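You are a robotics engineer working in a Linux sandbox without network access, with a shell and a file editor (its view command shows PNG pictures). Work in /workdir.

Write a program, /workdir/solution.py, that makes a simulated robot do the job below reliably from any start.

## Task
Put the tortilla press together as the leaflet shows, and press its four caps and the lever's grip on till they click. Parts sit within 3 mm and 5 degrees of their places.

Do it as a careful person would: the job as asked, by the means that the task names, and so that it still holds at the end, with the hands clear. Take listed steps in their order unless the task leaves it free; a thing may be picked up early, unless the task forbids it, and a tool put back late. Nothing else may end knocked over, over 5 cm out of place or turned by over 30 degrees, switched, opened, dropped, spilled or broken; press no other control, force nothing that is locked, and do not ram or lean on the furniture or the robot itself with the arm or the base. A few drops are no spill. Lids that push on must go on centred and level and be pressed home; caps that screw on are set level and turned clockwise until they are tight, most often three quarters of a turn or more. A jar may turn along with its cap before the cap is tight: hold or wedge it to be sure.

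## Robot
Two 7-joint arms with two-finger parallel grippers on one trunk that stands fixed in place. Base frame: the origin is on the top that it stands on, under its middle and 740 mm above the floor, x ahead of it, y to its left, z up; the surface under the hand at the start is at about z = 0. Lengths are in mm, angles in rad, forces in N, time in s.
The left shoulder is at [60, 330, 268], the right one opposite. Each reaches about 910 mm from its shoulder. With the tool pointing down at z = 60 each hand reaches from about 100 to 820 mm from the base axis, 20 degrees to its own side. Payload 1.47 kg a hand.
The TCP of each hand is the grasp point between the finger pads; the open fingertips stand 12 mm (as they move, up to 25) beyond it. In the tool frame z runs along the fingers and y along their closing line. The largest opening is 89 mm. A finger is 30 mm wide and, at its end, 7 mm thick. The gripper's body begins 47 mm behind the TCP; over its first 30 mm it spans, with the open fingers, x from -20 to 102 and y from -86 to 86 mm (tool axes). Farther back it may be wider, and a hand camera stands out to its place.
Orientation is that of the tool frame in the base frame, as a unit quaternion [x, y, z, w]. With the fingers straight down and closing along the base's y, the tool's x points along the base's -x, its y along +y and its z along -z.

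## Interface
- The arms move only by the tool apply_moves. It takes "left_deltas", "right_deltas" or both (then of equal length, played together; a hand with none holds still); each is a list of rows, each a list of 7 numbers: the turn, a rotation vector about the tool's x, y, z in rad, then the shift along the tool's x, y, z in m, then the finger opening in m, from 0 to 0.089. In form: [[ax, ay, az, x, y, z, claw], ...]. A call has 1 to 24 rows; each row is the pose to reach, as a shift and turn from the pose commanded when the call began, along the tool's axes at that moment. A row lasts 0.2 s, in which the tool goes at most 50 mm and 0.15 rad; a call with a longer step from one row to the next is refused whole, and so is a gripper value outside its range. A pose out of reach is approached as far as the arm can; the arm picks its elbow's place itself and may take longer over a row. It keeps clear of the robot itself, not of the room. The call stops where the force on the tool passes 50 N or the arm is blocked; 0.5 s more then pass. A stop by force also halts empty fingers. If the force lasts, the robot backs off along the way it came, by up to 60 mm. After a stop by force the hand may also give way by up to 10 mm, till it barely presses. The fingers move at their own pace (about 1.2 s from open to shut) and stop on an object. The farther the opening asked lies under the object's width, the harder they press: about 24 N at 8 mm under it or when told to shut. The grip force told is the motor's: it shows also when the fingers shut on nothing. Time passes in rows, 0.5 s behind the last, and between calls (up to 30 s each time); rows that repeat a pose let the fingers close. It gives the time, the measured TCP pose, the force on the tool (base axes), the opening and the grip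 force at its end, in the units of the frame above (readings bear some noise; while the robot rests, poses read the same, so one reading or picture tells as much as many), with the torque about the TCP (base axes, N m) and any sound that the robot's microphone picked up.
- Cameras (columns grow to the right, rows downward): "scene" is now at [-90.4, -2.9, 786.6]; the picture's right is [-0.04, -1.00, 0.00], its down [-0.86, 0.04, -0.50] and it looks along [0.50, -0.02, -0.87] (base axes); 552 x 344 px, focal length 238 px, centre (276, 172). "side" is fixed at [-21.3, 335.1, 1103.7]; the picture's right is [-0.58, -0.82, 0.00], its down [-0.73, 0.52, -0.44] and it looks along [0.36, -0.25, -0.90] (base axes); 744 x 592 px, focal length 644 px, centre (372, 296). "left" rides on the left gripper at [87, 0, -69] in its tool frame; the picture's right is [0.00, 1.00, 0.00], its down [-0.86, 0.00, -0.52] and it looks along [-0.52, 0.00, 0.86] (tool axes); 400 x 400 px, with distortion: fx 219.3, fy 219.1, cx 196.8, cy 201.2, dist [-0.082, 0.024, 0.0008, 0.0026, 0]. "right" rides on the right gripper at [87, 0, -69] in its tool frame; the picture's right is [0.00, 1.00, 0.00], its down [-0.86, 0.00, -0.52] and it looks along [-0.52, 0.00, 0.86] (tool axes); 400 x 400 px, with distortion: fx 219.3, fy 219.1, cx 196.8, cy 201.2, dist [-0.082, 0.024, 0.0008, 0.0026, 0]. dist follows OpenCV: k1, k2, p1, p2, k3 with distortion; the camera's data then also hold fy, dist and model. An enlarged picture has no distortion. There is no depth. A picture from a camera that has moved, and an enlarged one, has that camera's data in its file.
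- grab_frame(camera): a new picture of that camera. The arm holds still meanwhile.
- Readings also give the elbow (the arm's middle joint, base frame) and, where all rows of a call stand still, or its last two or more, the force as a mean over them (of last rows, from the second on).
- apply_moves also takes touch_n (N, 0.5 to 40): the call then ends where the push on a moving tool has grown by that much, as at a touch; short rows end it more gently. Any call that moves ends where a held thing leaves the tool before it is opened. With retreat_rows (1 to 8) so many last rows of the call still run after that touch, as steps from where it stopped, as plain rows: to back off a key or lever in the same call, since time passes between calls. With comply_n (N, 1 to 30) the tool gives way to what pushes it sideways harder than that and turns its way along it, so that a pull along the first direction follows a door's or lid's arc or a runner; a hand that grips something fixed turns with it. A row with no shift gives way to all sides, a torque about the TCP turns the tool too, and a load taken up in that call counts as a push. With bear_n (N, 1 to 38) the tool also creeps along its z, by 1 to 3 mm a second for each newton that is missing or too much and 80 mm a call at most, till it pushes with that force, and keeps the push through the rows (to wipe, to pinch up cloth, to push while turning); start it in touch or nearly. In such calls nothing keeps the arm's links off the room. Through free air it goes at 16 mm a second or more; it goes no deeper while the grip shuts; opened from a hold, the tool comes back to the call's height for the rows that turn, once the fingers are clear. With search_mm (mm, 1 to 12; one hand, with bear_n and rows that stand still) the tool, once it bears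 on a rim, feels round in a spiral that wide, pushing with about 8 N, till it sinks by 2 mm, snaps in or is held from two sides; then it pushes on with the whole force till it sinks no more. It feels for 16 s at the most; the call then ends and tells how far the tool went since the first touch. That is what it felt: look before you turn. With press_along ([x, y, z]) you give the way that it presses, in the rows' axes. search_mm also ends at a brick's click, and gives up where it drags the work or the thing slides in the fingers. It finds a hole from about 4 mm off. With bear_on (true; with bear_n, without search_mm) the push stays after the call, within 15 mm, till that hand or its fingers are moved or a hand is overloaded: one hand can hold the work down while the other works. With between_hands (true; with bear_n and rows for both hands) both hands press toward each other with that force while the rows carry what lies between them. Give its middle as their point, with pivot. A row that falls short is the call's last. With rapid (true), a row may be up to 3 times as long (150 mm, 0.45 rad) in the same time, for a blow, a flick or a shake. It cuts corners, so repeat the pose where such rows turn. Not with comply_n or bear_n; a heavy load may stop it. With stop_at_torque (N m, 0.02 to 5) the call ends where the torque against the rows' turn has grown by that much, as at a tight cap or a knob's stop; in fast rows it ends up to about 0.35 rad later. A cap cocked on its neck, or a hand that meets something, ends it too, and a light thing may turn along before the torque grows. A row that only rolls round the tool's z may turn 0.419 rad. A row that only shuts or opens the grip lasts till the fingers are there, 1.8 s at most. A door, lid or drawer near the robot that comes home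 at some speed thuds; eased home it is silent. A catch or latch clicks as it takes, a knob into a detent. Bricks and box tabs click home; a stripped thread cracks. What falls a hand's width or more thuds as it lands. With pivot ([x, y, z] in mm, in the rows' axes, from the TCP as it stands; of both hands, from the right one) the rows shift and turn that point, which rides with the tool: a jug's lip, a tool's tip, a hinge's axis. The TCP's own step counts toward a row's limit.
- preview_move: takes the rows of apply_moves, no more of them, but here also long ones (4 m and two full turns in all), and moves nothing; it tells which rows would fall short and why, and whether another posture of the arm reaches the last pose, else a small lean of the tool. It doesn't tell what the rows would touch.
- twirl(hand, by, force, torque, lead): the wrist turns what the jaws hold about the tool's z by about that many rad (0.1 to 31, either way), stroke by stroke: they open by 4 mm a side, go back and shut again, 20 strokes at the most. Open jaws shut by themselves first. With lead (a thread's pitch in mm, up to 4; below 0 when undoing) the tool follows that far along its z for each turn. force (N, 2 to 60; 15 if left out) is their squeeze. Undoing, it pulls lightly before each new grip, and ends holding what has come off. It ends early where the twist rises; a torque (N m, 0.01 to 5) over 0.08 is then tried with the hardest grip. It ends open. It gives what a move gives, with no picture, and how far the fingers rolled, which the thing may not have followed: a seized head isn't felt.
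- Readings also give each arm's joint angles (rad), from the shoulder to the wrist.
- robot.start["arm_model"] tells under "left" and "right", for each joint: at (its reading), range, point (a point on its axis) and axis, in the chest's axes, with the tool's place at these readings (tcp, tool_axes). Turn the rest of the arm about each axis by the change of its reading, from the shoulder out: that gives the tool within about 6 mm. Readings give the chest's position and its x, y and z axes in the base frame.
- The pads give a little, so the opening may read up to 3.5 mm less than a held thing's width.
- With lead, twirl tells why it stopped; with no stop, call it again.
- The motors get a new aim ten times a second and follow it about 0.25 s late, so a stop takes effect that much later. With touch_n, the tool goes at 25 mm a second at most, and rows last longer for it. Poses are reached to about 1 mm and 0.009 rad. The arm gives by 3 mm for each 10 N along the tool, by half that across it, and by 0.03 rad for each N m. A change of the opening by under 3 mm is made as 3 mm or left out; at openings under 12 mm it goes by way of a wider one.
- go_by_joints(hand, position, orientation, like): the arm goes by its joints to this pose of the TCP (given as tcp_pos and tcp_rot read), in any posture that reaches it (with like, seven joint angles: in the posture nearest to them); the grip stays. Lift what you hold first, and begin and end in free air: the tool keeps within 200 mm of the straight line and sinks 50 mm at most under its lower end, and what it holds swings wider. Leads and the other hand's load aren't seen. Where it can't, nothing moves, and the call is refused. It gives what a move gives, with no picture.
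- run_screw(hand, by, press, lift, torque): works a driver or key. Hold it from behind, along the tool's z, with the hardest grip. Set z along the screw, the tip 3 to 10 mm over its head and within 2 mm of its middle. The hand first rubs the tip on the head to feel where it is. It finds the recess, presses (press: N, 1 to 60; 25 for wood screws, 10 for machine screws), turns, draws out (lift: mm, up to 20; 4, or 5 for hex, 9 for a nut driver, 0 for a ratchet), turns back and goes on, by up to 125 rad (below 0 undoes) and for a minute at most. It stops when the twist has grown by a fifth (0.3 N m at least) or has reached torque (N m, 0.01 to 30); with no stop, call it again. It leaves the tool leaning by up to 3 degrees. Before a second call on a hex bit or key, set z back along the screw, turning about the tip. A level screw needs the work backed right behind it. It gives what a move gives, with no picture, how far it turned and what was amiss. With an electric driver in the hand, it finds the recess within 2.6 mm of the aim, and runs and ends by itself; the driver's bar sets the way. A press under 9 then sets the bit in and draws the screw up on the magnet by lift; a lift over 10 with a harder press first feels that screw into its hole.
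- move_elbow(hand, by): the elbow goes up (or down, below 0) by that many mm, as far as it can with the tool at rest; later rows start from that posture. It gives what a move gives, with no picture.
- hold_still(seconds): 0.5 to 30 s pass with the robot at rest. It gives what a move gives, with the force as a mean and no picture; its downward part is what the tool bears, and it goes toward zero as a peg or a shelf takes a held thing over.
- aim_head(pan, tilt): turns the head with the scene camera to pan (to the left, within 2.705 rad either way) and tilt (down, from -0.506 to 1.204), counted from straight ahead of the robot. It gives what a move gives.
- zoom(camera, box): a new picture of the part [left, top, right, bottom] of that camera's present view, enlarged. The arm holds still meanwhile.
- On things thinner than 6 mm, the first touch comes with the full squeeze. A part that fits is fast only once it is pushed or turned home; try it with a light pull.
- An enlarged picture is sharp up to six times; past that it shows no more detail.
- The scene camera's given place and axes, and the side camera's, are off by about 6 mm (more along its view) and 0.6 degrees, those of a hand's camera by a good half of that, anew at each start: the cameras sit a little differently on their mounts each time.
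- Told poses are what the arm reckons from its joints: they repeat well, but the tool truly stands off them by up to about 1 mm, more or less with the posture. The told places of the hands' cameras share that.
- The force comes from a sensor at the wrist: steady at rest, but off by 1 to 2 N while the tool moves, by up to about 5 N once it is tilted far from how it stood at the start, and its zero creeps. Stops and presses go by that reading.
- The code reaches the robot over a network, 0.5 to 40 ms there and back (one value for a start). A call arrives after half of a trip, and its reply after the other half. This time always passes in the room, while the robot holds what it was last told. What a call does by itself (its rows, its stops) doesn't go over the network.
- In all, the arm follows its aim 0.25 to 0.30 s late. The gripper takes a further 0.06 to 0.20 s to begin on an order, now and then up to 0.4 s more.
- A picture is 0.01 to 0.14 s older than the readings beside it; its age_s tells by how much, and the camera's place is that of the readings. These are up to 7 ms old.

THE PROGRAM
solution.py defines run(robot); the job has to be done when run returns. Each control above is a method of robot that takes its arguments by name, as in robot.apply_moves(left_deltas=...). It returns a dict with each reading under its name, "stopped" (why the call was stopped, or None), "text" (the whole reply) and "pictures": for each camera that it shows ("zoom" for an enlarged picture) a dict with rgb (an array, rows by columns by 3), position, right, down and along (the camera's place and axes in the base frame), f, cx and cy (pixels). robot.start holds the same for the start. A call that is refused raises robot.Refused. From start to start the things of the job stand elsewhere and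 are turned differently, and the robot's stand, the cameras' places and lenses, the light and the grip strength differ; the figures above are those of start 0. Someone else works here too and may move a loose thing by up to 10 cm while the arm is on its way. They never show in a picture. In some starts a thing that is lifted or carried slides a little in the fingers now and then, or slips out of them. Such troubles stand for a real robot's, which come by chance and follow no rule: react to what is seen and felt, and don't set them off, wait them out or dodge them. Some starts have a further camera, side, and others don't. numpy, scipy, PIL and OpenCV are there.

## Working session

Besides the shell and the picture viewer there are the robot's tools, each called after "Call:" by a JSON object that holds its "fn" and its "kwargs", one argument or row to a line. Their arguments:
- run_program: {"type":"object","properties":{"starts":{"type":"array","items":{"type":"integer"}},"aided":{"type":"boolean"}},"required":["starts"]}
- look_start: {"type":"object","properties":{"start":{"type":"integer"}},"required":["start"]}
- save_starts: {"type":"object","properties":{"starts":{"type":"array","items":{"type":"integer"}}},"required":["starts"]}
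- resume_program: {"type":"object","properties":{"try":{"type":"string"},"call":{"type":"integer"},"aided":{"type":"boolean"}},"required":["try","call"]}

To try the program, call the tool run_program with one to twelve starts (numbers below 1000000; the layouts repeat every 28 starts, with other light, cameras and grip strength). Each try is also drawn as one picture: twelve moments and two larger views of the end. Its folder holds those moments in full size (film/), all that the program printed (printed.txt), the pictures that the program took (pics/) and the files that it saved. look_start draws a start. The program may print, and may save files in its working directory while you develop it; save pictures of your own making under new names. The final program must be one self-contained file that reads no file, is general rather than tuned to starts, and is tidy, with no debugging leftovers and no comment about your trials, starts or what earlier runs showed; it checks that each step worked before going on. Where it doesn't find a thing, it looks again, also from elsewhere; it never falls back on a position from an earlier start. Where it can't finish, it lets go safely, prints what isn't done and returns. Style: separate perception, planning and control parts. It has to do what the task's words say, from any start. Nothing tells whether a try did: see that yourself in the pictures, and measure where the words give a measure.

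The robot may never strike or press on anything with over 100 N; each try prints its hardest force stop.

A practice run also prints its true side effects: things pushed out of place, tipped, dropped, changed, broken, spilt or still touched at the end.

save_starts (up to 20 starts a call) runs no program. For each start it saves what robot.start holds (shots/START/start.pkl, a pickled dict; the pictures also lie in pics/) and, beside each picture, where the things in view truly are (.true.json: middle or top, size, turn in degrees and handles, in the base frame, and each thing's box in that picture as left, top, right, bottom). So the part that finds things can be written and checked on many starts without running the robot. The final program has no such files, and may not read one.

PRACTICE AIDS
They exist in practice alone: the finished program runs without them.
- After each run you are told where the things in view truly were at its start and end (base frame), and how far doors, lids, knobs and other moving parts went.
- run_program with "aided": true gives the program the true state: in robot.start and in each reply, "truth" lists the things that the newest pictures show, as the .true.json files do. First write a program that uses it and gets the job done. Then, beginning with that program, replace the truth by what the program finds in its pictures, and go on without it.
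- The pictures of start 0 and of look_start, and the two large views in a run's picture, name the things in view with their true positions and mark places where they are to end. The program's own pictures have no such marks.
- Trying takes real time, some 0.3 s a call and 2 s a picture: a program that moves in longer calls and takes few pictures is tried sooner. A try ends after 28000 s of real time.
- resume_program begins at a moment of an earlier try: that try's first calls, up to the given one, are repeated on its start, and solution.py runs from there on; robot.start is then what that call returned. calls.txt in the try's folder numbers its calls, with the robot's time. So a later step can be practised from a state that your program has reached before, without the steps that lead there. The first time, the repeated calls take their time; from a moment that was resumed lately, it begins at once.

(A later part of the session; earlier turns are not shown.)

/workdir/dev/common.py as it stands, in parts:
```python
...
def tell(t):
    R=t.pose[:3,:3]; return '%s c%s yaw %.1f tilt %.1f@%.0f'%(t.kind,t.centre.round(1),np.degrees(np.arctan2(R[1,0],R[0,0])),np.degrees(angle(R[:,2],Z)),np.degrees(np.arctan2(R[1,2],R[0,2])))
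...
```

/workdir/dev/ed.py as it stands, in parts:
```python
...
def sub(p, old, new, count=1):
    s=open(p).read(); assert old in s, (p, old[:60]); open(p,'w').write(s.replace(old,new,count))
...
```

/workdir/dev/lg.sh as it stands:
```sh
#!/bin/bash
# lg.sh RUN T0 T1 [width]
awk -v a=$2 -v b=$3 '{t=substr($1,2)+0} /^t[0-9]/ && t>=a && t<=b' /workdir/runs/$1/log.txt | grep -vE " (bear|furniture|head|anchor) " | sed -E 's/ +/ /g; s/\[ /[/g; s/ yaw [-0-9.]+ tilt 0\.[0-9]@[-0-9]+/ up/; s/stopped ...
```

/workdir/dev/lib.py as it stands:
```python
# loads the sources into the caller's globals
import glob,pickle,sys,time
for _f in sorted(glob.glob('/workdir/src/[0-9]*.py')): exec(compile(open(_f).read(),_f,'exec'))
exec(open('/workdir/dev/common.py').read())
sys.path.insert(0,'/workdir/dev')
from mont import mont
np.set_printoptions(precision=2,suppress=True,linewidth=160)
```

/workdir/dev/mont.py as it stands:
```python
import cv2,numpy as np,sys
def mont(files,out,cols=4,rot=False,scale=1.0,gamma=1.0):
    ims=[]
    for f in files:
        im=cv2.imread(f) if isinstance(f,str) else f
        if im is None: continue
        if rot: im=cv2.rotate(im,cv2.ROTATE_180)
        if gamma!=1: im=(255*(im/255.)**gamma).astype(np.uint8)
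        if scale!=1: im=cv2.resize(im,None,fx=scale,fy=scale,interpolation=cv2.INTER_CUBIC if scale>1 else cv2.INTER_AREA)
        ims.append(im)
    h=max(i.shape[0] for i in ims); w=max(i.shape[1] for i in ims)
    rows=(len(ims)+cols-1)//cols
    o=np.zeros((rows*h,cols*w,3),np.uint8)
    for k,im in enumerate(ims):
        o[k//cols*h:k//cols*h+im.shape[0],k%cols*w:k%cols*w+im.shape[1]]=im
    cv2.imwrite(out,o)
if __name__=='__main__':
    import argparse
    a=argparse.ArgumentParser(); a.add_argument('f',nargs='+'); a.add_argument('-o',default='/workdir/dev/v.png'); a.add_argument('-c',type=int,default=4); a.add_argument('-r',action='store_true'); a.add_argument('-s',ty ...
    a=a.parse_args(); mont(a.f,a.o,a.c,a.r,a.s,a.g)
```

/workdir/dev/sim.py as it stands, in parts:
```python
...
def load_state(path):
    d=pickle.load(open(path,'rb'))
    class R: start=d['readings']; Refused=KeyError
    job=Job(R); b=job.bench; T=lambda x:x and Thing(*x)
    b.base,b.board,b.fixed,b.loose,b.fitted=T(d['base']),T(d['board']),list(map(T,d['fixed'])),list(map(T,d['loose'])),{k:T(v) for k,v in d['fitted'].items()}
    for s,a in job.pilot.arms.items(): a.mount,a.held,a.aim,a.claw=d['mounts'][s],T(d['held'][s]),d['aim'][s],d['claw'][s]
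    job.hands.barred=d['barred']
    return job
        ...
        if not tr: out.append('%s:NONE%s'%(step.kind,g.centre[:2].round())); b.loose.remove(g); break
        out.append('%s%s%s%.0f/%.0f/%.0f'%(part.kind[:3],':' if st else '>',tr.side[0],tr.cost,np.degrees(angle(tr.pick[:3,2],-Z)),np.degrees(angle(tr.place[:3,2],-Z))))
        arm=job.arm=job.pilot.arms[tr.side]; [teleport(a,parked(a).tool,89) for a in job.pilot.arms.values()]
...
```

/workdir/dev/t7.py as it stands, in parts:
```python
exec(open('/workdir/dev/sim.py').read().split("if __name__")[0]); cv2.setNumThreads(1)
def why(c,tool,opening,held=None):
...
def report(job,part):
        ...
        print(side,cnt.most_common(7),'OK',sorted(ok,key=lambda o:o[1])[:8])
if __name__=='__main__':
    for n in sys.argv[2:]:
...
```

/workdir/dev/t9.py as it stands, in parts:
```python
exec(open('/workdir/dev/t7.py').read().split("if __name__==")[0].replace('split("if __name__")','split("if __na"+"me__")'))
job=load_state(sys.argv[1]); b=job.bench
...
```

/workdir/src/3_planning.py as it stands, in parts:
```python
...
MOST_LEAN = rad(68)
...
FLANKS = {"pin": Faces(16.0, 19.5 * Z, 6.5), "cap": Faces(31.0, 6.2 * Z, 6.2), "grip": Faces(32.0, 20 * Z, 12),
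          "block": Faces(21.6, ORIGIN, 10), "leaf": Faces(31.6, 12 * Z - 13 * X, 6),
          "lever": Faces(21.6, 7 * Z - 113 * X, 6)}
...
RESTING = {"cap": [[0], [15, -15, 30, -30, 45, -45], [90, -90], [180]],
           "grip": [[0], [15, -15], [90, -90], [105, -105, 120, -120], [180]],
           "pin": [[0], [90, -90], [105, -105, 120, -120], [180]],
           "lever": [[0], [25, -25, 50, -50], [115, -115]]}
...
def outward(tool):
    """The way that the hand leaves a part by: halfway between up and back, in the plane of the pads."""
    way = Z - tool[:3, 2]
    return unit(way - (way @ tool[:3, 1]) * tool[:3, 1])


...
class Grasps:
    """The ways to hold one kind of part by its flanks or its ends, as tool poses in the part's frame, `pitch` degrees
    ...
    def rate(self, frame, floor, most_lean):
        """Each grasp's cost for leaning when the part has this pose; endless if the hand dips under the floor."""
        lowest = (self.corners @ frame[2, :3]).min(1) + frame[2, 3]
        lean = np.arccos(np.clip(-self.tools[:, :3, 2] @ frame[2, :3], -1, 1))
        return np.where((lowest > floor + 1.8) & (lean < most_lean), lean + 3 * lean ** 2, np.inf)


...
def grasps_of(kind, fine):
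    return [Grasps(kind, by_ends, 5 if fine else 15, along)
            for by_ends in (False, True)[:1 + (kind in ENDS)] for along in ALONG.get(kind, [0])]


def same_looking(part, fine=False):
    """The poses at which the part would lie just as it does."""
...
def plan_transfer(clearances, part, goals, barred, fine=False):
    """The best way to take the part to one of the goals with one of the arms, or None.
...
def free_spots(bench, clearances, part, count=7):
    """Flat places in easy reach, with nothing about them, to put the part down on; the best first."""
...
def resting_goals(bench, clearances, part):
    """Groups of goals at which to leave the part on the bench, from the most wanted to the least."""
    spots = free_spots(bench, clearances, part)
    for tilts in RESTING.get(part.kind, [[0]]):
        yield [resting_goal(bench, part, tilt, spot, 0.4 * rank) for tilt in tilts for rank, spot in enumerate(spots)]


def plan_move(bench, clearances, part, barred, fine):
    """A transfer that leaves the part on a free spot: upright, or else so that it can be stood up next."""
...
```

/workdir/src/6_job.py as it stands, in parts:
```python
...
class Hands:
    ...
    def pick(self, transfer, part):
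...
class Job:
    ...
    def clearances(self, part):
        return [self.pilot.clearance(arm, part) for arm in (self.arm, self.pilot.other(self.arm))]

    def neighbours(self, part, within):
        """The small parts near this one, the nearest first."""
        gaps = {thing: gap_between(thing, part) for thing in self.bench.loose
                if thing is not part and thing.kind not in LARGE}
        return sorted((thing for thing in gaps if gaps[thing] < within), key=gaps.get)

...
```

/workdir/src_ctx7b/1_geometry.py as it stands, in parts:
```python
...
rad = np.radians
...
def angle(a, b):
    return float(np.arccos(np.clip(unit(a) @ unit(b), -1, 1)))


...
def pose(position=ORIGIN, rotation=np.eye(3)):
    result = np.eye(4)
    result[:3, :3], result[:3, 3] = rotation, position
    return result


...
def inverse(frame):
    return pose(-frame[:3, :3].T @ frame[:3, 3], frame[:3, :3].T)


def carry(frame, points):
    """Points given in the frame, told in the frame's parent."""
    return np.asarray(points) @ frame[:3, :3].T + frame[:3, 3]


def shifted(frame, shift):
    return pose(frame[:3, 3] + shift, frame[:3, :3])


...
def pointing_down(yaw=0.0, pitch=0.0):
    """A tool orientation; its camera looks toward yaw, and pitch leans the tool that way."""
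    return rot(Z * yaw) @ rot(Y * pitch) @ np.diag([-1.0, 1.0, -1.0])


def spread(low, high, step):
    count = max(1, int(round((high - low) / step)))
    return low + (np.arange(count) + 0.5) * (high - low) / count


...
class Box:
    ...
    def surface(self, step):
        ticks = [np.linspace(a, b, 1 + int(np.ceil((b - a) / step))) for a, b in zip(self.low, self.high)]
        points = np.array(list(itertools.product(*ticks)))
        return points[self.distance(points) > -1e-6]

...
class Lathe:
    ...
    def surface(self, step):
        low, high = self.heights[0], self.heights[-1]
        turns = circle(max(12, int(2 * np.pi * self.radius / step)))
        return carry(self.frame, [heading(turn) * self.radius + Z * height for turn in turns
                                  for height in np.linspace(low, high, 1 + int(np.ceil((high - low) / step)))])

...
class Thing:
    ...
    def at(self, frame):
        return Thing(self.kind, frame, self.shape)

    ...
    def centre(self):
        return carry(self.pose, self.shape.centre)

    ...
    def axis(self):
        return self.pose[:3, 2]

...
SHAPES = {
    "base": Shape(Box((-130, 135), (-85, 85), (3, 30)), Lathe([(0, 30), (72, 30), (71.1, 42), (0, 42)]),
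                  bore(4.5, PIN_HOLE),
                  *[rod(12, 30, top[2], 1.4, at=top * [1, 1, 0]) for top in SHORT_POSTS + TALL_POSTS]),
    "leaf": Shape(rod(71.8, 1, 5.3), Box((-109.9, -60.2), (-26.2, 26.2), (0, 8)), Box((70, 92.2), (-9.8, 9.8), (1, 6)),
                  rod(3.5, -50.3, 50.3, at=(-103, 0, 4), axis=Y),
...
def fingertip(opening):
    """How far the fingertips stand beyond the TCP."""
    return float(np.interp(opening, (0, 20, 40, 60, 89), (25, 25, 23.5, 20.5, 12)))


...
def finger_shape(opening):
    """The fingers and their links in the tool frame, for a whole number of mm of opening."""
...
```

```bash
cd /workdir && export OMP_NUM_THREADS=1 OPENBLAS_NUM_THREADS=1 && cat > dev/t10.py <<'E'
exec(open('/workdir/dev/t7.py').read().split("if __name__==")[0].replace('split("if __name__")','split("if __na"+"me__")'))
job=load_state(sys.argv[1]); b=job.bench
for t in b.loose: print(tell(t), t.axis.round(2))
print(tell(b.board), tell(b.base))
pin=[t for t in b.loose if t.kind=='pin'][0]
cap=job.neighbours(pin,50)[0]; b.loose.remove(cap)
b.loose.append(cap.at(shifted(cap.pose,[150,200,0])) ) if 0 else None
cl=job.clearances(pin)
t0=time.time(); print(np.round(free_spots(b,cl,pin)), time.time()-t0)
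report(job,pin)
for goals,tilts in zip(resting_goals(b,cl,pin),RESTING['pin']):
    t0=time.time(); tr=plan_transfer(cl,pin,goals,[],False)
    print(tilts, tr and (tr.cost,tr.side,np.degrees(angle(tr.pick[:3,2],-Z)),np.degrees(angle(tr.place[:3,2],-Z)),tell(pin.at(tr.place@inverse(tr.pick)@tr.part.pose))), '%.0fs'%(time.time()-t0))
E
timeout 550 python dev/t10.py runs/034_start142/state0116.pkl
```

```text
leaf c[332.8 267.7  31. ] yaw -0.1 tilt 0.5@-50 [ 0.01 -0.01  1.  ]
lever c[ 318.6 -169.7   36.1] yaw 0.0 tilt 0.0@-132 [-0. -0.  1.]
cap c[ 255.8 -271.     7. ] yaw -0.2 tilt 28.1@-91 [-0.01 -0.47  0.88]
cap c[97.7 38.8  7.8] yaw 0.0 tilt 0.4@-47 [ 0.   -0.01  1.  ]
cap c[194.3  40.9  17. ] yaw -0.0 tilt 1.3@-14 [ 0.02 -0.01  1.  ]
block c[ 348.5 -309.3   10.6] yaw 176.7 tilt 0.9@104 [-0.    0.02  1.  ]
grip c[ 405.2 -247.6   29.5] yaw -0.1 tilt 0.2@60 [0. 0. 1.]
pin c[ 81.9 -83.1   7.9] yaw -70.7 tilt 90.1@20 [ 0.94  0.34 -0.  ]
cap c[  89.5 -105.3    6.9] yaw 0.0 tilt 0.2@-51 [ 0. -0.  1.]
board c[301.8  42.8   4.5] yaw 0.0 tilt 0.1@-19 base c[321.3  30.1  62.3] yaw -90.0 tilt 0.0@-6
[[ 482.    3.    0.]
 [ 482.  -77.    0.]
 [ 162.  143.   12.]
 [ 162.  -97.   12.]
 [ 322. -237.   12.]
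 [ 482. -277.    0.]
 [ 302. -397.    0.]] 0.3849618434906006
left [('L-mast@0', 10), ('h-mast@0', 2)] OK [(21, 45, 2.6), (22, 60, 5.5)]
right [('h-mast@0', 11), ('IK@0', 3)] OK []
left [('IK@0', 144), ('L-mast@0', 80), ('L-arm@0', 16)] OK []
right [('IK@0', 144), ('h-mast@0', 48), ('L-mast@0', 32), ('IK@20', 16)] OK []
[0] None 0s
[90, -90] (np.float64(6.979911991609855), 'right', np.float64(0.13276421194984422), np.float64(0.0), 'pin c[481.8   2.9   8. ] yaw 56.2 tilt 90.0@90') 1s
[105, -105, 120, -120] (np.float64(9.043669273281676), 'right', np.float64(0.13276421194984422), np.float64(14.999999999999996), 'pin c[481.8   2.9  11.2] yaw -135.0 tilt 105.0@45') 2s
[180] None 0s
```

```bash
cd /workdir && export OMP_NUM_THREADS=1 OPENBLAS_NUM_THREADS=1 && cat > dev/t10.py <<'E'
exec(open('/workdir/dev/t7.py').read().split("if __name__==")[0].replace('split("if __name__")','split("if __na"+"me__")'))
job=load_state(sys.argv[1]); b=job.bench
pin=[t for t in b.loose if t.kind=='pin'][0]
cap=job.neighbours(pin,50)[0]; b.loose.remove(cap)
cl=job.clearances(pin)
groups=list(resting_goals(b,cl,pin))
for g in groups[1][:7]:
    row=[]
    for fr in g.poses:
        left=pin.at(fr); t0=time.time()
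        tr=plan_transfer(cl,left,groups[0],[])
        row.append('%s'%(tr and '%s%.0f/%.0f'%(tr.side[0],np.degrees(angle(tr.pick[:3,2],-Z)),np.degrees(angle(tr.place[:3,2],-Z))))+'(%.0fs)'%(time.time()-t0))
    print(left.centre.round(),row,flush=True)
G=grasps_of('pin',False)[0]
for fr in same_looking(left)[:16:4]:
    a=G.costs+G.rate(fr,left.surface[:,2].min(),MOST_LEAN); bb=G.rate(groups[0][0].poses[0],groups[0][0].floor,MOST_LEAN)
    print(np.isfinite(a).sum(),np.isfinite(bb).sum(),np.isfinite(a+bb).sum(), sorted(set(G.turns[np.isfinite(a)])), sorted(set(G.turns[np.isfinite(bb)])))
E
timeout 550 python dev/t10.py runs/034_start142/state0116.pkl; diff src_ctx7b/3_planning.py src/3_planning.py | head -120
```

```text
[482.   3.   8.] ['None(1s)', 'None(1s)', 'None(0s)', 'None(0s)', 'None(0s)', 'None(0s)', 'r60/30(2s)', 'None(0s)']
[482. -77.   8.] ['None(0s)', 'None(0s)', 'r60/30(2s)', 'None(0s)', 'None(0s)', 'None(0s)', 'None(0s)', 'None(0s)']
[162. 143.  20.] ['None(0s)', 'None(0s)', 'None(0s)', 'None(0s)', 'None(0s)', 'None(0s)', 'None(0s)', 'None(0s)']
[162. -97.  20.] ['None(0s)', 'None(0s)', 'None(0s)', 'None(0s)', 'None(0s)', 'None(0s)', 'None(0s)', 'None(0s)']
[ 322. -237.   20.] ['None(0s)', 'None(0s)', 'None(0s)', 'None(0s)', 'None(0s)', 'None(0s)', 'None(0s)', 'None(0s)']
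[ 482. -277.    8.] ['None(0s)', 'None(0s)', 'None(0s)', 'None(1s)', 'None(0s)', 'None(0s)', 'None(0s)', 'None(0s)']
[ 302. -397.    8.] ['None(0s)', 'None(0s)', 'None(0s)', 'None(0s)', 'None(0s)', 'None(0s)', 'None(0s)', 'None(0s)']
202 1548 9 [np.int64(16), np.int64(17), np.int64(18), np.int64(19), np.int64(20), np.int64(21), np.int64(22)] [np.int64(0), np.int64(1), np.int64(2), np.int64(3), np.int64(4), np.int64(21), np.int64(22), np.int64(23)]
0 1548 0 [] [np.int64(0), np.int64(1), np.int64(2), np.int64(3), np.int64(4), np.int64(21), np.int64(22), np.int64(23)]
202 1548 0 [np.int64(4), np.int64(5), np.int64(6), np.int64(7), np.int64(8), np.int64(9), np.int64(10)] [np.int64(0), np.int64(1), np.int64(2), np.int64(3), np.int64(4), np.int64(21), np.int64(22), np.int64(23)]
0 1548 0 [] [np.int64(0), np.int64(1), np.int64(2), np.int64(3), np.int64(4), np.int64(21), np.int64(22), np.int64(23)]
28,30c28,36
< # Where the pads bear on a part: its width, the place along its x, and the range along its z.
< PADS = {"pin": (16.0, 0, 13, 26), "cap": (31.0, 0, 0, 12.4), "grip": (32.0, 0, 8, 32),
<         "block": (21.6, 0, -10, 10), "leaf": (31.6, -13, 6, 18), "lever": (21.6, -113, 1, 13)}
---
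> # The faces that a part is held by: how far apart they are, their middle, and how far from it they reach.
> # Its flanks lie across its y, its ends across its z.
> Faces = collections.namedtuple("Faces", "width middle reach")
> FLANKS = {"pin": Faces(16.0, 19.5 * Z, 6.5), "cap": Faces(31.0, 6.2 * Z, 6.2), "grip": Faces(32.0, 20 * Z, 12),
>           "block": Faces(21.6, ORIGIN, 10), "leaf": Faces(31.6, 12 * Z - 13 * X, 6),
>           "lever": Faces(21.6, 7 * Z - 113 * X, 6)}
> ENDS = {"pin": Faces(27.0, 13.5 * Z, 4), "cap": Faces(14.0, 7 * Z, 4), "grip": Faces(36.0, 18 * Z, 4),
>         "lever": Faces(12.6, 7 * Z - 113 * X, 10)}
> ALONG = {"leaf": (0, 25), "lever": (0, 27, -27, 54, -54)}       # how far from the middle a long part may be held
32c38
< # Tilts in degrees to leave a round part at: upright, about to fall upright, lying, about to fall over, upside down.
---
> # Tilts in degrees to leave a part at: upright, about to fall upright, lying, about to fall over, upside down.
35c41,42
<            "pin": [[0], [90, -90], [105, -105, 120, -120], [180]]}
---
>            "pin": [[0], [90, -90], [105, -105, 120, -120], [180]],
>            "lever": [[0], [25, -25, 50, -50], [115, -115]]}
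306,308c313,315
< def held_width(held):
<     """How far apart the pads are on a part that has this pose in the tool's frame."""
<     return held.shape.high[2] if held.kind in ROUND and abs(held.axis[1]) > 0.7 else PADS[held.kind][0]
---
> def held_faces(held):
>     """The faces that the pads bear on, for a part that has this pose in the tool's frame."""
>     return (ENDS if held.kind in ENDS and abs(held.axis[1]) > 0.7 else FLANKS)[held.kind]
312,313c319,320
<     """The ways to hold one kind of part, as tool poses in the part's frame: closing along its y, or on its ends.
<     Those of one turn are parallel; those of one family differ only in depth."""
---
>     """The ways to hold one kind of part by its flanks or its ends, as tool poses in the part's frame, `pitch` degrees
>     apart. Those of one turn are parallel; those of one family differ only in depth."""
315,325c322,327
<     def __init__(self, kind, by_ends=False):
<         self.width, place, low, high = PADS[kind]
<         middle, reach = np.array([place, 0, (low + high) / 2]), (high - low) / 2
<         pitches = circle(24) if kind in ROUND else rad(np.arange(-75, 76, 15) if kind == "block" else [-15, 0, 15])
<         yaws = circle(1 if kind in ROUND and not by_ends else 2)
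<         turns = [pointing_down(yaw, pitch) for yaw in yaws for pitch in pitches]
<         if by_ends:
<             self.width, middle, reach = SHAPES[kind].high[2], SHAPES[kind].centre, 4
<             turns = [rot(X * np.pi / 2) @ turn for turn in turns]
<         tip, rows = fingertip(self.width), []
<         self.middles = [pose(middle - tip * turn[:, 2], turn) for turn in turns]
---
>     def __init__(self, kind, by_ends, pitch, along=0):
>         self.width, middle, reach = (ENDS if by_ends else FLANKS)[kind]
>         pitches = [tilt for tilt in range(0, 360, pitch) if kind not in LARGE or (tilt + 15) % 180 <= 30]
>         turns = [rot(X * by_ends * np.pi / 2) @ pointing_down(yaw, tilt)
>                  for yaw in circle(1 if kind in ROUND and not by_ends else 2) for tilt in rad(pitches)]
>         self.middles, rows = [pose(middle + along * X - fingertip(self.width) * turn[:, 2], turn) for turn in turns], []
331c333
<                 fouls = kind == "leaf" and fingers(tool, self.width).surface[:, 2].min() < low + 1.5
---
>                 fouls = kind == "leaf" and fingers(tool, self.width).surface[:, 2].min() < middle[2] - reach + 1.5
333c335,336
<                     rows.append((tool, turn, family, 0.4 * max(0, 9 - borne) - 0.03 * borne + abs(aside) / 5 + by_ends))
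---
>                     cost = 0.4 * max(0, 9 - borne) - 0.03 * borne + abs(aside) / 5 + abs(along) / 8 + by_ends
>                     rows.append((tool, turn, family, cost))
347,348c350,352
< def grasps_of(kind):
<     return [Grasps(kind, by_ends) for by_ends in (False, True)[:1 + (kind in ROUND)]]
---
> def grasps_of(kind, fine):
>     return [Grasps(kind, by_ends, 5 if fine else 15, along)
>             for by_ends in (False, True)[:1 + (kind in ENDS)] for along in ALONG.get(kind, [0])]
351c355
< def same_looking(part):
---
> def same_looking(part, fine=False):
356c360
<         return [frame @ level(ORIGIN, turn) for turn in circle(16)]
---
>         return [frame @ level(ORIGIN, turn) for turn in circle(48 if fine else 16)]
383,384c387,389
< def plan_transfer(clearances, part, goals, barred):
<     """The best way to take the part to one of the goals with one of the arms, or None."""
---
> def plan_transfer(clearances, part, goals, barred, fine=False):
>     """The best way to take the part to one of the goals with one of the arms, or None.
>     A fine search takes long, but finds the narrow ways that there are in tight corners."""
386,387c391,392
<     for grasps, clearance in itertools.product(grasps_of(part.kind), clearances):
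<         picks = [Access(clearance, grasps, frame, barred) for frame in same_looking(part)]
---
>     for grasps, clearance in itertools.product(grasps_of(part.kind, fine), clearances):
>         picks = [Access(clearance, grasps, frame, barred) for frame in same_looking(part, fine)]
415c420
<     options = [(clearance.of_approach(tool, held_width(held) + RELEASE) + 3 * lean ** 2, tool)
---
>     options = [(clearance.of_approach(tool, held_faces(held).width + RELEASE) + 3 * lean ** 2, tool)
468,469c473,474
<     others = [thing for thing in bench.things(part) if thing is not bench.board]
<     room = np.min([thing.distance(points + 5 * Z, 150) for thing in others], axis=0) - part.shape.radius
---
>     others, radius = [thing for thing in bench.things(part) if thing is not bench.board], min(part.shape.radius, 60)
>     room = np.min([thing.distance(points + 5 * Z, 150) for thing in others], axis=0) - radius
471c476
<     usable = ((np.abs(inside) > 0.6 * part.shape.radius + 8) & (room > 8) & (easy > 90) & (points[:, 0] < 500)
---
>     usable = ((np.abs(inside) > 0.6 * radius + 8) & (room > 8) & (easy > 90) & (points[:, 0] < 500)
484,486c489,491
< def resting_goal(part, tilt, spot, cost=0.0):
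<     """The part tilted by so many degrees and standing on the spot, at any yaw."""
<     turn = rot(Y * rad(tilt))
---
> def resting_goal(bench, part, tilt, spot, cost):
>     """The part tilted by so many degrees and standing on the spot, at any yaw at which it has room."""
>     turn = rot((Y if part.kind in ROUND else X) * rad(tilt))
488c493,497
<     return Goal([level(spot, yaw) @ pose(-offset, turn) for yaw in circle(8)], spot[2], cost=cost)
---
>     frames = [level(spot, yaw) @ pose(-offset, turn) for yaw in circle(8)]
>     if part.kind in LARGE:
```

```bash
cd /workdir && export OMP_NUM_THREADS=1 OPENBLAS_NUM_THREADS=1 && cat > dev/t10.py <<'E'
exec(open('/workdir/dev/t7.py').read().split("if __name__==")[0].replace('split("if __name__")','split("if __na"+"me__")'))
job=load_state(sys.argv[1]); b=job.bench
pin=[t for t in b.loose if t.kind=='pin'][0]
cap=job.neighbours(pin,50)[0]; b.loose.remove(cap)
cl=job.clearances(pin)
groups=list(resting_goals(b,cl,pin))
G=grasps_of('pin',False)[0]
for g in groups[1][:7]:
    print(g.poses[0][:3,3].round())
    for c in cl:
      rows={}
      for fr in g.poses:
        left=pin.at(fr)
        for f2 in same_looking(left):
            a=G.costs+G.rate(f2,left.surface[:,2].min(),MOST_LEAN); bb=G.rate(groups[0][0].poses[0],groups[0][0].floor,MOST_LEAN)
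            for tn in sorted(set(G.turns[np.isfinite(a+bb)])):
                i=[i for i in np.argsort(a+bb) if G.turns[i]==tn][0]; T=f2@G.tools[i]
                w=next((w+'%d'%(d//10) for d in (0,20,55,110) if (w:=why(c,shifted(T,d*outward(T)),G.width+7))),'ok')
                rows.setdefault(int(tn),[]).append(w)
      print('  ',c.side,rows)
E
timeout 550 python dev/t10.py runs/034_start142/state0116.pkl
```

```text
[468.   3.   8.]
   right {22: ['IK0', 'IK0', 'IK0', 'L-base0', 'h-base0', 'L-base0', 'ok', 'L-wall0']}
   left {22: ['IK0', 'L-wall0', 'h-leaflet0', 'L-base0', 'h-base0', 'L-base0', 'IK0', 'IK0']}
[468. -77.   8.]
   right {22: ['IK0', 'IK0', 'ok', 'h-base0', 'IK0', 'IK0', 'h-lever0', 'L-wall0']}
   left {22: ['IK0', 'L-wall0', 'ok', 'L-base0', 'L-base0', 'h-lever0', 'IK0', 'IK0']}
[148. 143.  20.]
   right {22: ['h-base0', 'IK0', 'IK0', 'L-mast0', 'L-mast0', 'L-mast0', 'IK0', 'h-base0']}
   left {22: ['IK0', 'IK0', 'IK0', 'IK0', 'IK0', 'IK0', 'IK0', 'IK0']}
[148. -97.  20.]
   right {22: ['IK0', 'IK0', 'IK0', 'IK0', 'IK0', 'IK0', 'IK0', 'IK0']}
   left {22: ['L-base0', 'h-base0', 'IK0', 'IK0', 'L-mast0', 'L-mast0', 'IK0', 'h-lever0']}
[ 308. -237.   20.]
   right {22: ['IK0', 'IK0', 'IK0', 'IK0', 'IK0', 'IK0', 'IK0', 'IK0']}
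   left {22: ['IK0', 'h-lever0', 'IK0', 'IK0', 'L-arm0', 'IK0', 'IK0', 'IK0']}
[ 468. -277.    8.]
   right {22: ['IK0', 'L-wall0', 'h-lever0', 'L-base0', 'h-grip0', 'IK0', 'L-wall2', 'L-wall0']}
   left {22: ['IK0', 'IK0', 'h-lever0', 'IK0', 'h-grip0', 'IK0', 'IK0', 'IK0']}
[ 288. -397.    8.]
   right {22: ['IK0', 'IK0', 'IK0', 'IK0', 'IK0', 'IK0', 'IK0', 'IK0']}
   left {22: ['IK0', 'h-block0', 'IK0', 'L-arm0', 'IK0', 'IK0', 'IK0', 'IK0']}
```

```bash
cd /workdir && export OMP_NUM_THREADS=1 OPENBLAS_NUM_THREADS=1 && sed -e "s/grasps_of('pin',False)/grasps_of('pin',True)/; s/rows.setdefault(int(tn),\[\])/rows.setdefault(360-5*int(tn),[])/" dev/t10.py > dev/t11.py && timeout 550 python dev/t11.py runs/034_start142/state0116.pkl | sed "s/'//g; s/, / /g"
```

```text
[468.   3.   8.]
   right {40: [IK0 IK0 h-leaflet0 h-base0 h-base0 L-base0 ok L-wall0] 35: [IK0 IK0 h-leaflet0 h-base0 h-base0 L-base0 ok L-wall0] 30: [IK0 IK0 IK0 L-base0 h-base0 L-base0 ok L-wall0] 25: [IK0 IK0 IK0 L-base0 L-base0 L-lever0 h-board0 L-wall0] 310: [L-wall0 IK0 h-leaflet0 h-base0 h-base0 IK0 ok L-wall0] 305: [L-wall0 L-leaflet0 h-leaflet0 h-base0 h-base0 IK0 ok L-wall0] 295: [L-wall0 h-leaflet11 ok h-base0 h-base0 h-base0 ok ok]}
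   left {40: [IK0 L-leaflet0 h-leaflet0 h-base0 h-base0 L-base0 IK11 IK0] 35: [IK0 L-leaflet0 h-leaflet0 L-base0 h-base0 L-base0 IK5 IK0] 30: [IK0 L-wall0 h-leaflet0 L-base0 h-base0 L-base0 IK0 IK0] 25: [IK0 L-wall0 h-leaflet0 L-base0 L-base0 L-base0 IK0 IK0] 310: [L-wall0 L-leaflet0 h-leaflet0 IK0 h-base0 h-base0 ok IK0] 305: [L-wall0 L-leaflet0 h-leaflet0 IK0 h-base0 h-base0 ok L-wall0] 295: [L-wall0 h-leaflet11 ok h-base0 h-base0 h-base0 ok ok]}
[468. -77.   8.]
   right {40: [L-wall0 IK0 ok h-base0 L-base0 IK0 ok L-wall0] 35: [L-wall0 IK0 ok h-base0 IK0 IK0 h-lever0 L-wall0] 30: [IK0 IK0 ok h-base0 IK0 IK0 h-lever0 L-wall0] 25: [IK0 IK0 ok L-base0 IK0 IK0 h-lever0 L-wall0] 310: [L-wall0 L-wall0 ok h-base0 h-base0 IK0 ok L-wall0] 305: [L-wall0 L-wall0 ok h-base0 h-base0 IK0 ok L-wall0] 295: [L-wall0 ok ok h-base0 h-base0 f-board0 ok ok]}
   left {40: [IK0 L-wall0 ok h-base0 L-base0 h-base0 IK0 IK0] 35: [IK0 L-wall0 ok L-base0 L-base0 h-base0 IK0 IK0] 30: [IK0 L-wall0 ok L-base0 L-base0 h-lever0 IK0 IK0] 25: [IK0 L-wall0 ok L-base0 L-base0 h-base0 IK0 IK0] 310: [IK0 L-wall0 ok IK0 h-base0 h-lever0 IK0 IK0] 305: [L-wall0 L-wall0 ok IK0 h-base0 h-lever0 IK5 IK0] 295: [L-wall0 ok ok IK0 h-base0 f-board0 ok IK5]}
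[148. 143.  20.]
   right {40: [h-base0 IK11 IK0 L-mast0 L-mast0 L-mast0 IK0 h-base0] 35: [h-base0 h-base0 IK0 L-mast0 L-mast0 L-mast0 IK0 h-base0] 30: [h-base0 IK0 IK0 L-mast0 L-mast0 L-mast0 IK0 h-base0] 25: [L-base0 IK0 IK0 L-mast0 L-mast0 IK0 IK0 L-base0] 310: [h-base0 h-leaf0 L-arm0 L-mast0 L-mast0 L-mast0 IK0 h-base0] 305: [h-base0 h-leaf0 L-arm0 L-mast0 L-mast0 L-mast0 IK0 h-base0] 295: [h-base0 ok L-arm0 L-arm0 L-mast0 h-mast0 L-mast2 h-base0]}
   left {40: [IK0 ok IK0 IK0 ok IK0 IK0 IK0] 35: [IK0 IK0 IK0 IK0 IK0 IK0 IK0 IK0] 30: [IK0 IK0 IK0 IK0 IK0 IK0 IK0 IK0] 25: [IK0 IK0 IK0 IK0 IK0 IK0 IK0 IK0] 310: [h-base0 h-leaf0 IK0 IK0 IK0 L-mast0 ok h-base0] 305: [h-base0 h-leaf0 IK0 IK0 IK0 L-mast0 ok h-base0] 295: [h-base0 IK0 IK0 IK0 IK0 h-mast0 ok h-base0]}
[148. -97.  20.]
   right {40: [IK0 IK0 IK0 IK0 h-mast0 IK0 IK0 h-lever0] 35: [IK0 IK0 IK0 IK0 IK0 IK0 IK0 IK0] 30: [IK0 IK0 IK0 IK0 IK0 IK0 IK0 IK0] 25: [IK0 IK0 IK0 IK0 IK0 IK0 IK0 IK0] 310: [h-base0 h-base0 h-cap0 L-mast0 h-mast0 IK0 IK0 h-lever0] 305: [h-base0 h-base0 ok L-mast0 h-mast0 IK0 IK0 ok] 295: [h-base0 h-base0 ok L-mast0 ok IK0 IK0 ok]}
   left {40: [h-base0 ok IK0 L-mast0 L-mast0 L-mast0 IK0 h-lever0] 35: [L-base0 h-base0 IK0 L-mast0 L-mast0 L-mast0 IK0 h-lever0] 30: [L-base0 h-base0 IK0 IK0 L-mast0 L-mast0 IK0 h-lever0] 25: [L-base0 h-base0 IK0 IK0 L-mast0 L-mast0 IK0 h-lever0] 310: [h-base0 h-base0 IK0 L-mast0 L-mast0 L-mast0 L-arm0 h-lever0] 305: [h-base0 h-base0 IK0 L-mast0 L-mast0 L-mast0 L-arm0 ok] 295: [h-base0 h-base0 L-mast5 L-mast0 L-mast0 L-mast0 L-arm0 ok]}
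[ 308. -237.   20.]
   right {40: [IK0 IK0 h-base0 ok IK0 IK0 ok h-grip0] 35: [IK0 IK0 IK0 IK0 IK0 IK0 ok IK0] 30: [IK0 IK0 IK0 IK0 IK0 IK0 IK0 IK0] 25: [IK0 IK0 IK0 IK0 IK0 IK0 IK0 IK0] 310: [ok h-lever0 h-base0 ok IK0 IK0 ok ok] 305: [ok h-lever0 h-base0 ok IK0 IK2 ok ok] 295: [ok ok h-base0 ok IK2 IK2 ok ok]}
   left {40: [IK0 ok h-base0 IK0 L-arm0 IK0 IK0 IK0] 35: [IK0 ok IK0 IK0 L-arm0 IK0 IK0 IK0] 30: [IK0 h-lever0 IK0 IK0 L-arm0 IK0 IK0 IK0] 25: [IK0 h-lever0 IK0 IK0 L-arm0 IK0 IK0 IK0] 310: [IK0 h-lever0 h-base0 ok L-arm0 L-arm0 IK0 IK0] 305: [IK11 h-lever0 h-base0 ok L-arm0 L-arm0 IK0 IK0] 295: [ok ok h-base0 ok ok L-arm0 IK0 IK0]}
[ 468. -277.    8.]
   right {40: [IK0 L-wall0 ok h-grip0 h-grip0 ok L-wall11 L-wall0] 35: [IK0 L-wall0 h-lever0 h-grip0 h-grip0 ok L-wall5 L-wall0] 30: [IK0 L-wall0 h-lever0 L-base0 h-grip0 IK0 L-wall2 L-wall0] 25: [IK0 L-wall0 h-lever0 IK0 IK0 IK0 L-wall0 L-wall0] 310: [L-wall0 L-wall0 ok h-lever0 IK0 ok ok L-wall0] 305: [L-wall0 L-wall0 ok h-lever0 IK0 ok ok L-wall0] 295: [L-wall0 ok ok ok IK0 ok ok ok]}
   left {40: [IK0 IK0 ok IK0 h-grip0 IK0 IK0 IK0] 35: [IK0 IK0 h-lever0 IK0 h-grip0 IK0 IK0 IK0] 30: [IK0 IK0 h-lever0 IK0 h-grip0 IK0 IK0 IK0] 25: [IK0 IK0 h-lever0 IK0 h-grip0 IK0 IK0 IK0] 310: [IK0 IK0 ok h-lever0 h-grip0 IK0 IK0 IK0] 305: [IK0 IK0 ok h-lever0 ok IK0 IK0 IK0] 295: [IK0 IK0 ok ok ok IK0 IK0 IK0]}
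[ 288. -397.    8.]
   right {40: [IK0 IK0 IK0 IK0 IK0 IK0 IK0 IK0] 35: [IK0 IK0 IK0 IK0 IK0 IK0 IK0 IK0] 30: [IK0 IK0 IK0 IK0 IK0 IK0 IK0 IK0] 25: [IK0 IK0 IK0 IK0 IK0 IK0 IK0 IK0] 310: [ok h-block0 h-board0 IK0 IK0 L-wall0 L-wall0 L-wall0] 305: [ok ok ok IK0 IK0 L-wall11 L-wall0 L-wall11] 295: [ok ok ok IK0 IK0 ok L-wall5 ok]}
   left {40: [IK0 ok ok L-arm0 IK0 IK0 IK0 IK0] 35: [IK0 ok ok L-arm0 IK0 IK0 IK0 IK0] 30: [IK0 h-block0 IK0 L-arm0 IK0 IK0 IK0 IK0] 25: [IK0 h-block0 IK0 L-arm0 IK0 IK0 IK0 IK0] 310: [IK0 h-block0 h-board0 L-arm2 IK0 IK0 IK0 IK0] 305: [IK0 ok ok L-arm11 IK0 IK0 IK0 IK0] 295: [IK0 ok ok L-arm0 IK0 IK0 IK0 IK0]}
```

```bash
cd /workdir && sed -n 1,330p src/1_geometry.py | sed -n 150,324p
```

```text
        self.radii, self.heights = np.array(profile, float).T
        self.radius, self.soft = self.radii.max(), soft
        self.frame = pose(at, rot(swing(Z, axis)))
        self.into = inverse(self.frame)
        corners = carry(self.frame, [[-self.radius, -self.radius, self.heights[0]],
                                     [self.radius, self.radius, self.heights[-1]]])
        self.low, self.high = corners.min(0), corners.max(0)

    def distance(self, points):
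        x, y, z = carry(self.into, points).T
        along = np.maximum(self.heights[0] - z, z - self.heights[-1])
        return signed_distance(np.c_[np.hypot(x, y) - self.radius, along])

    def span(self, eye, rays, margin):
        eye, rays = carry(self.into, eye), rays @ self.frame[:3, :3]
        if self.heights[-1] - self.heights[0] < 1e-6:
            return np.ones(len(rays)), np.zeros(len(rays))
        a, b = (rays[:, :2] ** 2).sum(1) + 1e-12, rays[:, :2] @ eye[:2]
        square = b * b - a * (eye[:2] @ eye[:2] - (self.radius + margin) ** 2)
        root = np.sqrt(np.maximum(square, 0))
        enter, leave = slab_span(self.heights[0] - margin, self.heights[-1] + margin, eye[2], rays[:, 2])
        return np.maximum(enter, (-b - root) / a), np.where(square > 0, np.minimum(leave, (root - b) / a), -1)

    def surface(self, step):
        low, high = self.heights[0], self.heights[-1]
        turns = circle(max(12, int(2 * np.pi * self.radius / step)))
        return carry(self.frame, [heading(turn) * self.radius + Z * height for turn in turns
                                  for height in np.linspace(low, high, 1 + int(np.ceil((high - low) / step)))])

    def edges(self, eye, step):
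        for points, directions in self.own_edges(carry(self.into, eye), step):
            yield carry(self.frame, points), directions @ self.frame[:3, :3].T

    def own_edges(self, eye, step):
        radii, heights = self.radii, self.heights
        wider, higher = np.diff(radii), np.diff(heights)
        limit = higher * radii[:-1] + wider * (eye[2] - heights[:-1])
        turns = circle(max(12, int(2 * np.pi * self.radius / step)))
        outward = np.c_[np.cos(turns), np.sin(turns), 0 * turns]
        facing = np.pad(higher[:, None] * (outward @ eye) > limit[:, None], ((1, 1), (0, 0)))
        for ring in np.flatnonzero(radii):
            below, above = facing[ring], facing[ring + 1]
            seen = outward[below != above if ring in self.soft else below | above]
            yield seen * radii[ring] + Z * heights[ring], np.c_[-seen[:, 1], seen[:, 0], seen[:, 2]]
        for band in np.flatnonzero(higher > 2):
            cosine = limit[band] / (higher[band] * np.hypot(*eye[:2]) + 1e-9)
            for side in (-1, 1) if abs(cosine) < 1 else ():
                out = heading(np.arctan2(eye[1], eye[0]) + side * np.arccos(cosine))
                line = out * wider[band] + Z * higher[band]
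                points = out * radii[band] + Z * heights[band] + spread(0, 1, step / norm(line))[:, None] * line
                yield points, np.broadcast_to(unit(line), points.shape)


def rod(radius, low, high, chamfer=0.0, **placing):
    top = [(radius, high - chamfer), (radius - chamfer, high)] if chamfer else [(radius, high)]
    return Lathe([(0, low), (radius, low), *top, (0, high)], soft=(2,) if chamfer else (), **placing)


def bore(radius, at=ORIGIN, axis=Z):
    """The rim of a hole that opens toward axis."""
    return Lathe([(radius, 0), (0, 0)], at, axis)


class Shape:
    """A rigid body made of solids."""

    def __init__(self, *solids):
        self.solids = solids
        self.low = np.min([solid.low for solid in solids], axis=0)
        self.high = np.max([solid.high for solid in solids], axis=0)
        self.bounds = Box(*zip(self.low, self.high))
        self.centre, self.radius = (self.low + self.high) / 2, norm(self.high - self.low) / 2

    def surface(self):
        return np.vstack([solid.surface(max(4.0, self.radius / 12)) for solid in self.solids])


def blocked(solid, eye, points, margin):
    enter, leave = solid.span(eye, points - eye, margin)
    return (enter < leave) & (enter < 1) & (leave > 0)


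class Thing:
    """A shape at a pose."""

    def __init__(self, kind, frame, shape=None):
        self.kind, self.pose, self.shape = kind, frame, shape or SHAPES[kind]

    def at(self, frame):
        return Thing(self.kind, frame, self.shape)

    @property
    def centre(self):
        return carry(self.pose, self.shape.centre)

    @property
    def axis(self):
        return self.pose[:3, 2]

    @property
    def surface(self):
        return carry(self.pose, self.shape.surface)

    def distance(self, points, within=40.0):
        """Signed distances of the points; those over `within` may come out too small."""
        own = carry(inverse(self.pose), points)
        result = self.shape.bounds.distance(own)
        near = result < within
        if near.any():
            result[near] = np.min([solid.distance(own[near]) for solid in self.shape.solids], axis=0)
        return result

    def hides(self, eye, points, margin=-0.2):
        into = inverse(self.pose)
        eye, points = carry(into, eye), carry(into, points)
        if not blocked(self.shape.bounds, eye, points, margin).any():
            return np.zeros(len(points), bool)
        return np.any([blocked(solid, eye, points, margin) for solid in self.shape.solids], axis=0)


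# Places on the base, whose origin lies under the middle of its plate, x toward the tall posts.
SHORT_POSTS = [np.array([-103.0, y, 66.0]) for y in (40, -40)]
TALL_POSTS = [np.array([110.0, y, 98.0]) for y in (30, -30)]
PIN_HOLE = np.array([85.0, 0.0, 30.0])
LEVER_PEG = np.array([-230.0, 0.0, 14.0])
BOARD_TOP = 12.0

SHAPES = {
    "base": Shape(Box((-130, 135), (-85, 85), (3, 30)), Lathe([(0, 30), (72, 30), (71.1, 42), (0, 42)]),
                  bore(4.5, PIN_HOLE),
                  *[rod(12, 30, top[2], 1.4, at=top * [1, 1, 0]) for top in SHORT_POSTS + TALL_POSTS]),
    "leaf": Shape(rod(71.8, 1, 5.3), Box((-109.9, -60.2), (-26.2, 26.2), (0, 8)), Box((70, 92.2), (-9.8, 9.8), (1, 6)),
                  rod(3.5, -50.3, 50.3, at=(-103, 0, 4), axis=Y),
                  *[Box((-44.5, 44.5), (12.3 * side, 15.6 * side), (5.3, 17.6)) for side in (-1, 1)],
                  *[Box((41.3 * side, 44.5 * side), (-12.3, 12.3), (5.3, 17.6)) for side in (-1, 1)]),
    "lever": Shape(Box((-244.7, 8.8), (-10.65, 10.65), (0.7, 13)), Box((-6.7, 6.7), (-16.1, 16.1), (0.7, 13)),
                   rod(3.5, -41, 41, at=(0, 0, 7), axis=Y), rod(3.9, 13, 31.5, 1, at=LEVER_PEG * [1, 1, 0])),
    "block": Shape(Box((-39.8, 39.8), (-10.8, 10.8), (-10.8, 10.8))),
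    "pin": Shape(Lathe([(0, 0), (3, 0), (4, 1.5), (4, 13)]), rod(8, 13, 27, 1)),
    "cap": Shape(Lathe([(0, 0), (15.5, 0), (15.5, 12.4), (13, 14), (0, 14)], soft=(3,)), bore(13.35, axis=-Z)),
    "grip": Shape(Lathe([(0, 0), (13.7, 0), (16, 3), (16, 30), (14.1, 34), (11, 36), (0, 36)], soft=(2, 3, 4, 5)),
                  bore(5.1, axis=-Z)),
    "board": Shape(Box((-160, 160), (-300, 300), (0, BOARD_TOP))),
    "stands": Shape(Box((-130, -100), (-298, -268), (BOARD_TOP, 28)),
                    *[Box((x - 3.5, x + 3.5), (-230, -194), (BOARD_TOP, 20)) for x in (-50, 100)]),
    "leaflet": Shape(Box((0, 1), (-210, 210), (0, 306))),
    "hand": Shape(Box((-27, 27), (-52, 52), (-90, -49)), Box((-37, 37), (-52, 52), (-150, -90)),
                  Box((78, 112), (-13, 13), (-101, -67)), Box((37, 85), (-6, 6), (-130, -90)),
                  Box((-57, -32), (-15, 15), (-124, -84))),
}
LEAFLET_LEAN = rad(30)
ROUND, SMALL, LARGE = ("pin", "cap", "grip"), ("cap", "pin", "block", "grip"), ("leaf", "lever")


def fingertip(opening):
    """How far the fingertips stand beyond the TCP."""
    return float(np.interp(opening, (0, 20, 40, 60, 89), (25, 25, 23.5, 20.5, 12)))


@functools.lru_cache(maxsize=None)
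def finger_shape(opening):
    """The fingers and their links in the tool frame, for a whole number of mm of opening."""
    tip, inner = fingertip(opening), opening / 2
    elbow = np.interp(opening, (0, 20, 40, 60, 89), (52, 62, 71, 78, 87))
    return Shape(*[solid for side in (-1, 1) for solid in (
        Box((-15, 15), side * (inner + np.array([0, 7])), (tip - 40, tip)),
        Box((-8.5, 8.5), side * (inner + np.array([7, 14])), (tip - 45, tip - 9)),
        Box((-14, 14), side * np.array([min(inner, 22) + 4, inner + 18]), (-60, tip - 42)),
        Box((-7, 7), side * np.array([inner + 18, inner + 34]), (-70, tip - 52)),
        Box((-7, 7), side * np.array([inner + 30, elbow]), (-90, tip - 63)))])


def fingers(tool, opening):
    return Thing("fingers", tool, finger_shape(int(round(opening))))
```

```bash
cd /workdir && export OMP_NUM_THREADS=1 OPENBLAS_NUM_THREADS=1 && cat > dev/t12.py <<'E'
exec(open('/workdir/dev/lib.py').read())
width,middle,reach=FLANKS['pin']
solids=[*SHAPES["hand"].solids,*finger_shape(16).solids]
corners=np.array([c for s in solids for c in itertools.product(*zip(s.low,s.high))])
for pitch in list(range(20,70,5))+list(range(295,345,5)):
    turn=pointing_down(0,rad(pitch)); mid=pose(middle-fingertip(width)*turn[:,2],turn); best=(0,)
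    for aside in np.arange(-20,20.1,0.5):
        line=spread(-reach,reach,0.25)[:,None]*turn[2]
        for depth in np.arange(-6,14,0.25):
            borne=0.25*((np.abs(line[:,0]-aside)<13.5)&(line[:,2]<depth-1.5)).sum()
            if borne<=best[0]: continue
            c=carry(mid@pose([aside,0,depth]),corners)
            if c[:,2].min()>1.8 and (c[:,0].min()>-6.2 or c[:,0].max()<6.2): best=(borne,aside,depth)
    print(pitch,best)
E
python dev/t12.py
```

```text
20 (0,)
25 (0,)
30 (0,)
35 (0,)
40 (0,)
45 (np.float64(1.25), np.float64(-9.5), np.float64(-1.75))
50 (np.float64(6.0), np.float64(-7.0), np.float64(1.25))
55 (np.float64(5.25), np.float64(-6.0), np.float64(0.75))
60 (np.float64(5.5), np.float64(-4.5), np.float64(1.0))
65 (np.float64(6.0), np.float64(-3.5), np.float64(1.25))
295 (0,)
300 (0,)
305 (0,)
310 (0,)
315 (np.float64(3.25), np.float64(5.5), np.float64(-0.75))
320 (np.float64(7.5), np.float64(9.0), np.float64(2.25))
325 (np.float64(8.5), np.float64(10.0), np.float64(3.5))
330 (np.float64(9.5), np.float64(10.5), np.float64(4.5))
335 (np.float64(11.0), np.float64(11.0), np.float64(6.0))
340 (np.float64(6.5), np.float64(12.5), np.float64(4.75))
```

```bash
cd /workdir && export OMP_NUM_THREADS=1 OPENBLAS_NUM_THREADS=1 && cat > /tmp/e.py <<'E'
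exec(open('/workdir/dev/ed.py').read())
sub(L,'''    return [Grasps(kind, by_ends, 5 if fine else 15, along)
''','''    """The pin's are always fine, as few of them let it be stood up."""
    return [Grasps(kind, by_ends, 5 if fine or (kind == "pin" and not by_ends) else 15, along)
''')
E
python /tmp/e.py; cat dev/ed.py; cat > dev/t13.py <<'E'
exec(open('/workdir/dev/sim.py').read().split("if __name__")[0]); cv2.setNumThreads(1)
job=load_state(sys.argv[1]); b=job.bench
pin=[t for t in b.loose if t.kind=='pin'][0]
for k in range(2):
  for fine,taken in itertools.product((False,True),[pin,*job.neighbours(pin,50)]):
    t0=time.time(); tr=plan_move(b,job.clearances(taken),taken,[],fine)
    print(fine,taken.kind,tr and (tr.side,round(tr.cost,1),np.degrees(angle(tr.pick[:3,2],-Z)).round(),tell(taken.at(tr.place@inverse(tr.pick)@tr.part.pose))),'%.0fs'%(time.time()-t0),flush=True)
    if tr: break
  b.loose.remove(taken)
E
timeout 570 python dev/t13.py runs/034_start142/state0116.pkl
```

```text
P,L,C,S,J,G=['/workdir/src/%s.py'%n for n in ('2_perception','3_planning','4_control','5_scout','6_job','1_geometry')]
def sub(p, old, new, count=1):
    s=open(p).read(); assert old in s, (p, old[:60]); open(p,'w').write(s.replace(old,new,count))
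def between(p, a, b, new):
    s=open(p).read(); i=s.index(a); j=s.index(b,i) if b else len(s); open(p,'w').write(s[:i]+new+s[j:])
False pin None 10s
False cap None 7s
True pin None 30s
True cap ('right', np.float64(3.0), np.float64(5.0), 'cap c[ 481.9 -297.1    7. ] yaw 90.0 tilt 0.0@-92') 8s
False pin ('left', np.float64(13.0), np.float64(50.0), 'pin c[161.8 142.8  25.5] yaw 90.0 tilt 0.0@-86') 2s
```

```bash
cd /workdir && export OMP_NUM_THREADS=1 OPENBLAS_NUM_THREADS=1 && (python dev/sim.py $(seq 0 2 27) runs/034_start142/state0116.pkl > /tmp/simA.txt 2>&1 &) ; (python dev/sim.py $(seq 1 2 27) dev/st2.pkl dev/st6.pkl dev/st12.pkl > /tmp/simB.txt 2>&1 &) ; bash dev/lg.sh 034_start142 140 200 200 | head -60
```

```text
t146 c104 v24 examine [pin c[81.9 -83.1 7.9] yaw -70.7 tilt 90.1@20 sh 0.87 sc 130]
t156 c116 v26 examine [cap c[89.5 -105.3 6.9] up sh 0.95 sc 184]
t156 c116 v26 plan None None False
t156 c116 v26 SETBACK there is no way to take the pin
t156 c116 v26 STEP thickness pin
t168 c117 v26 SETBACK there is no free way for the right arm
```

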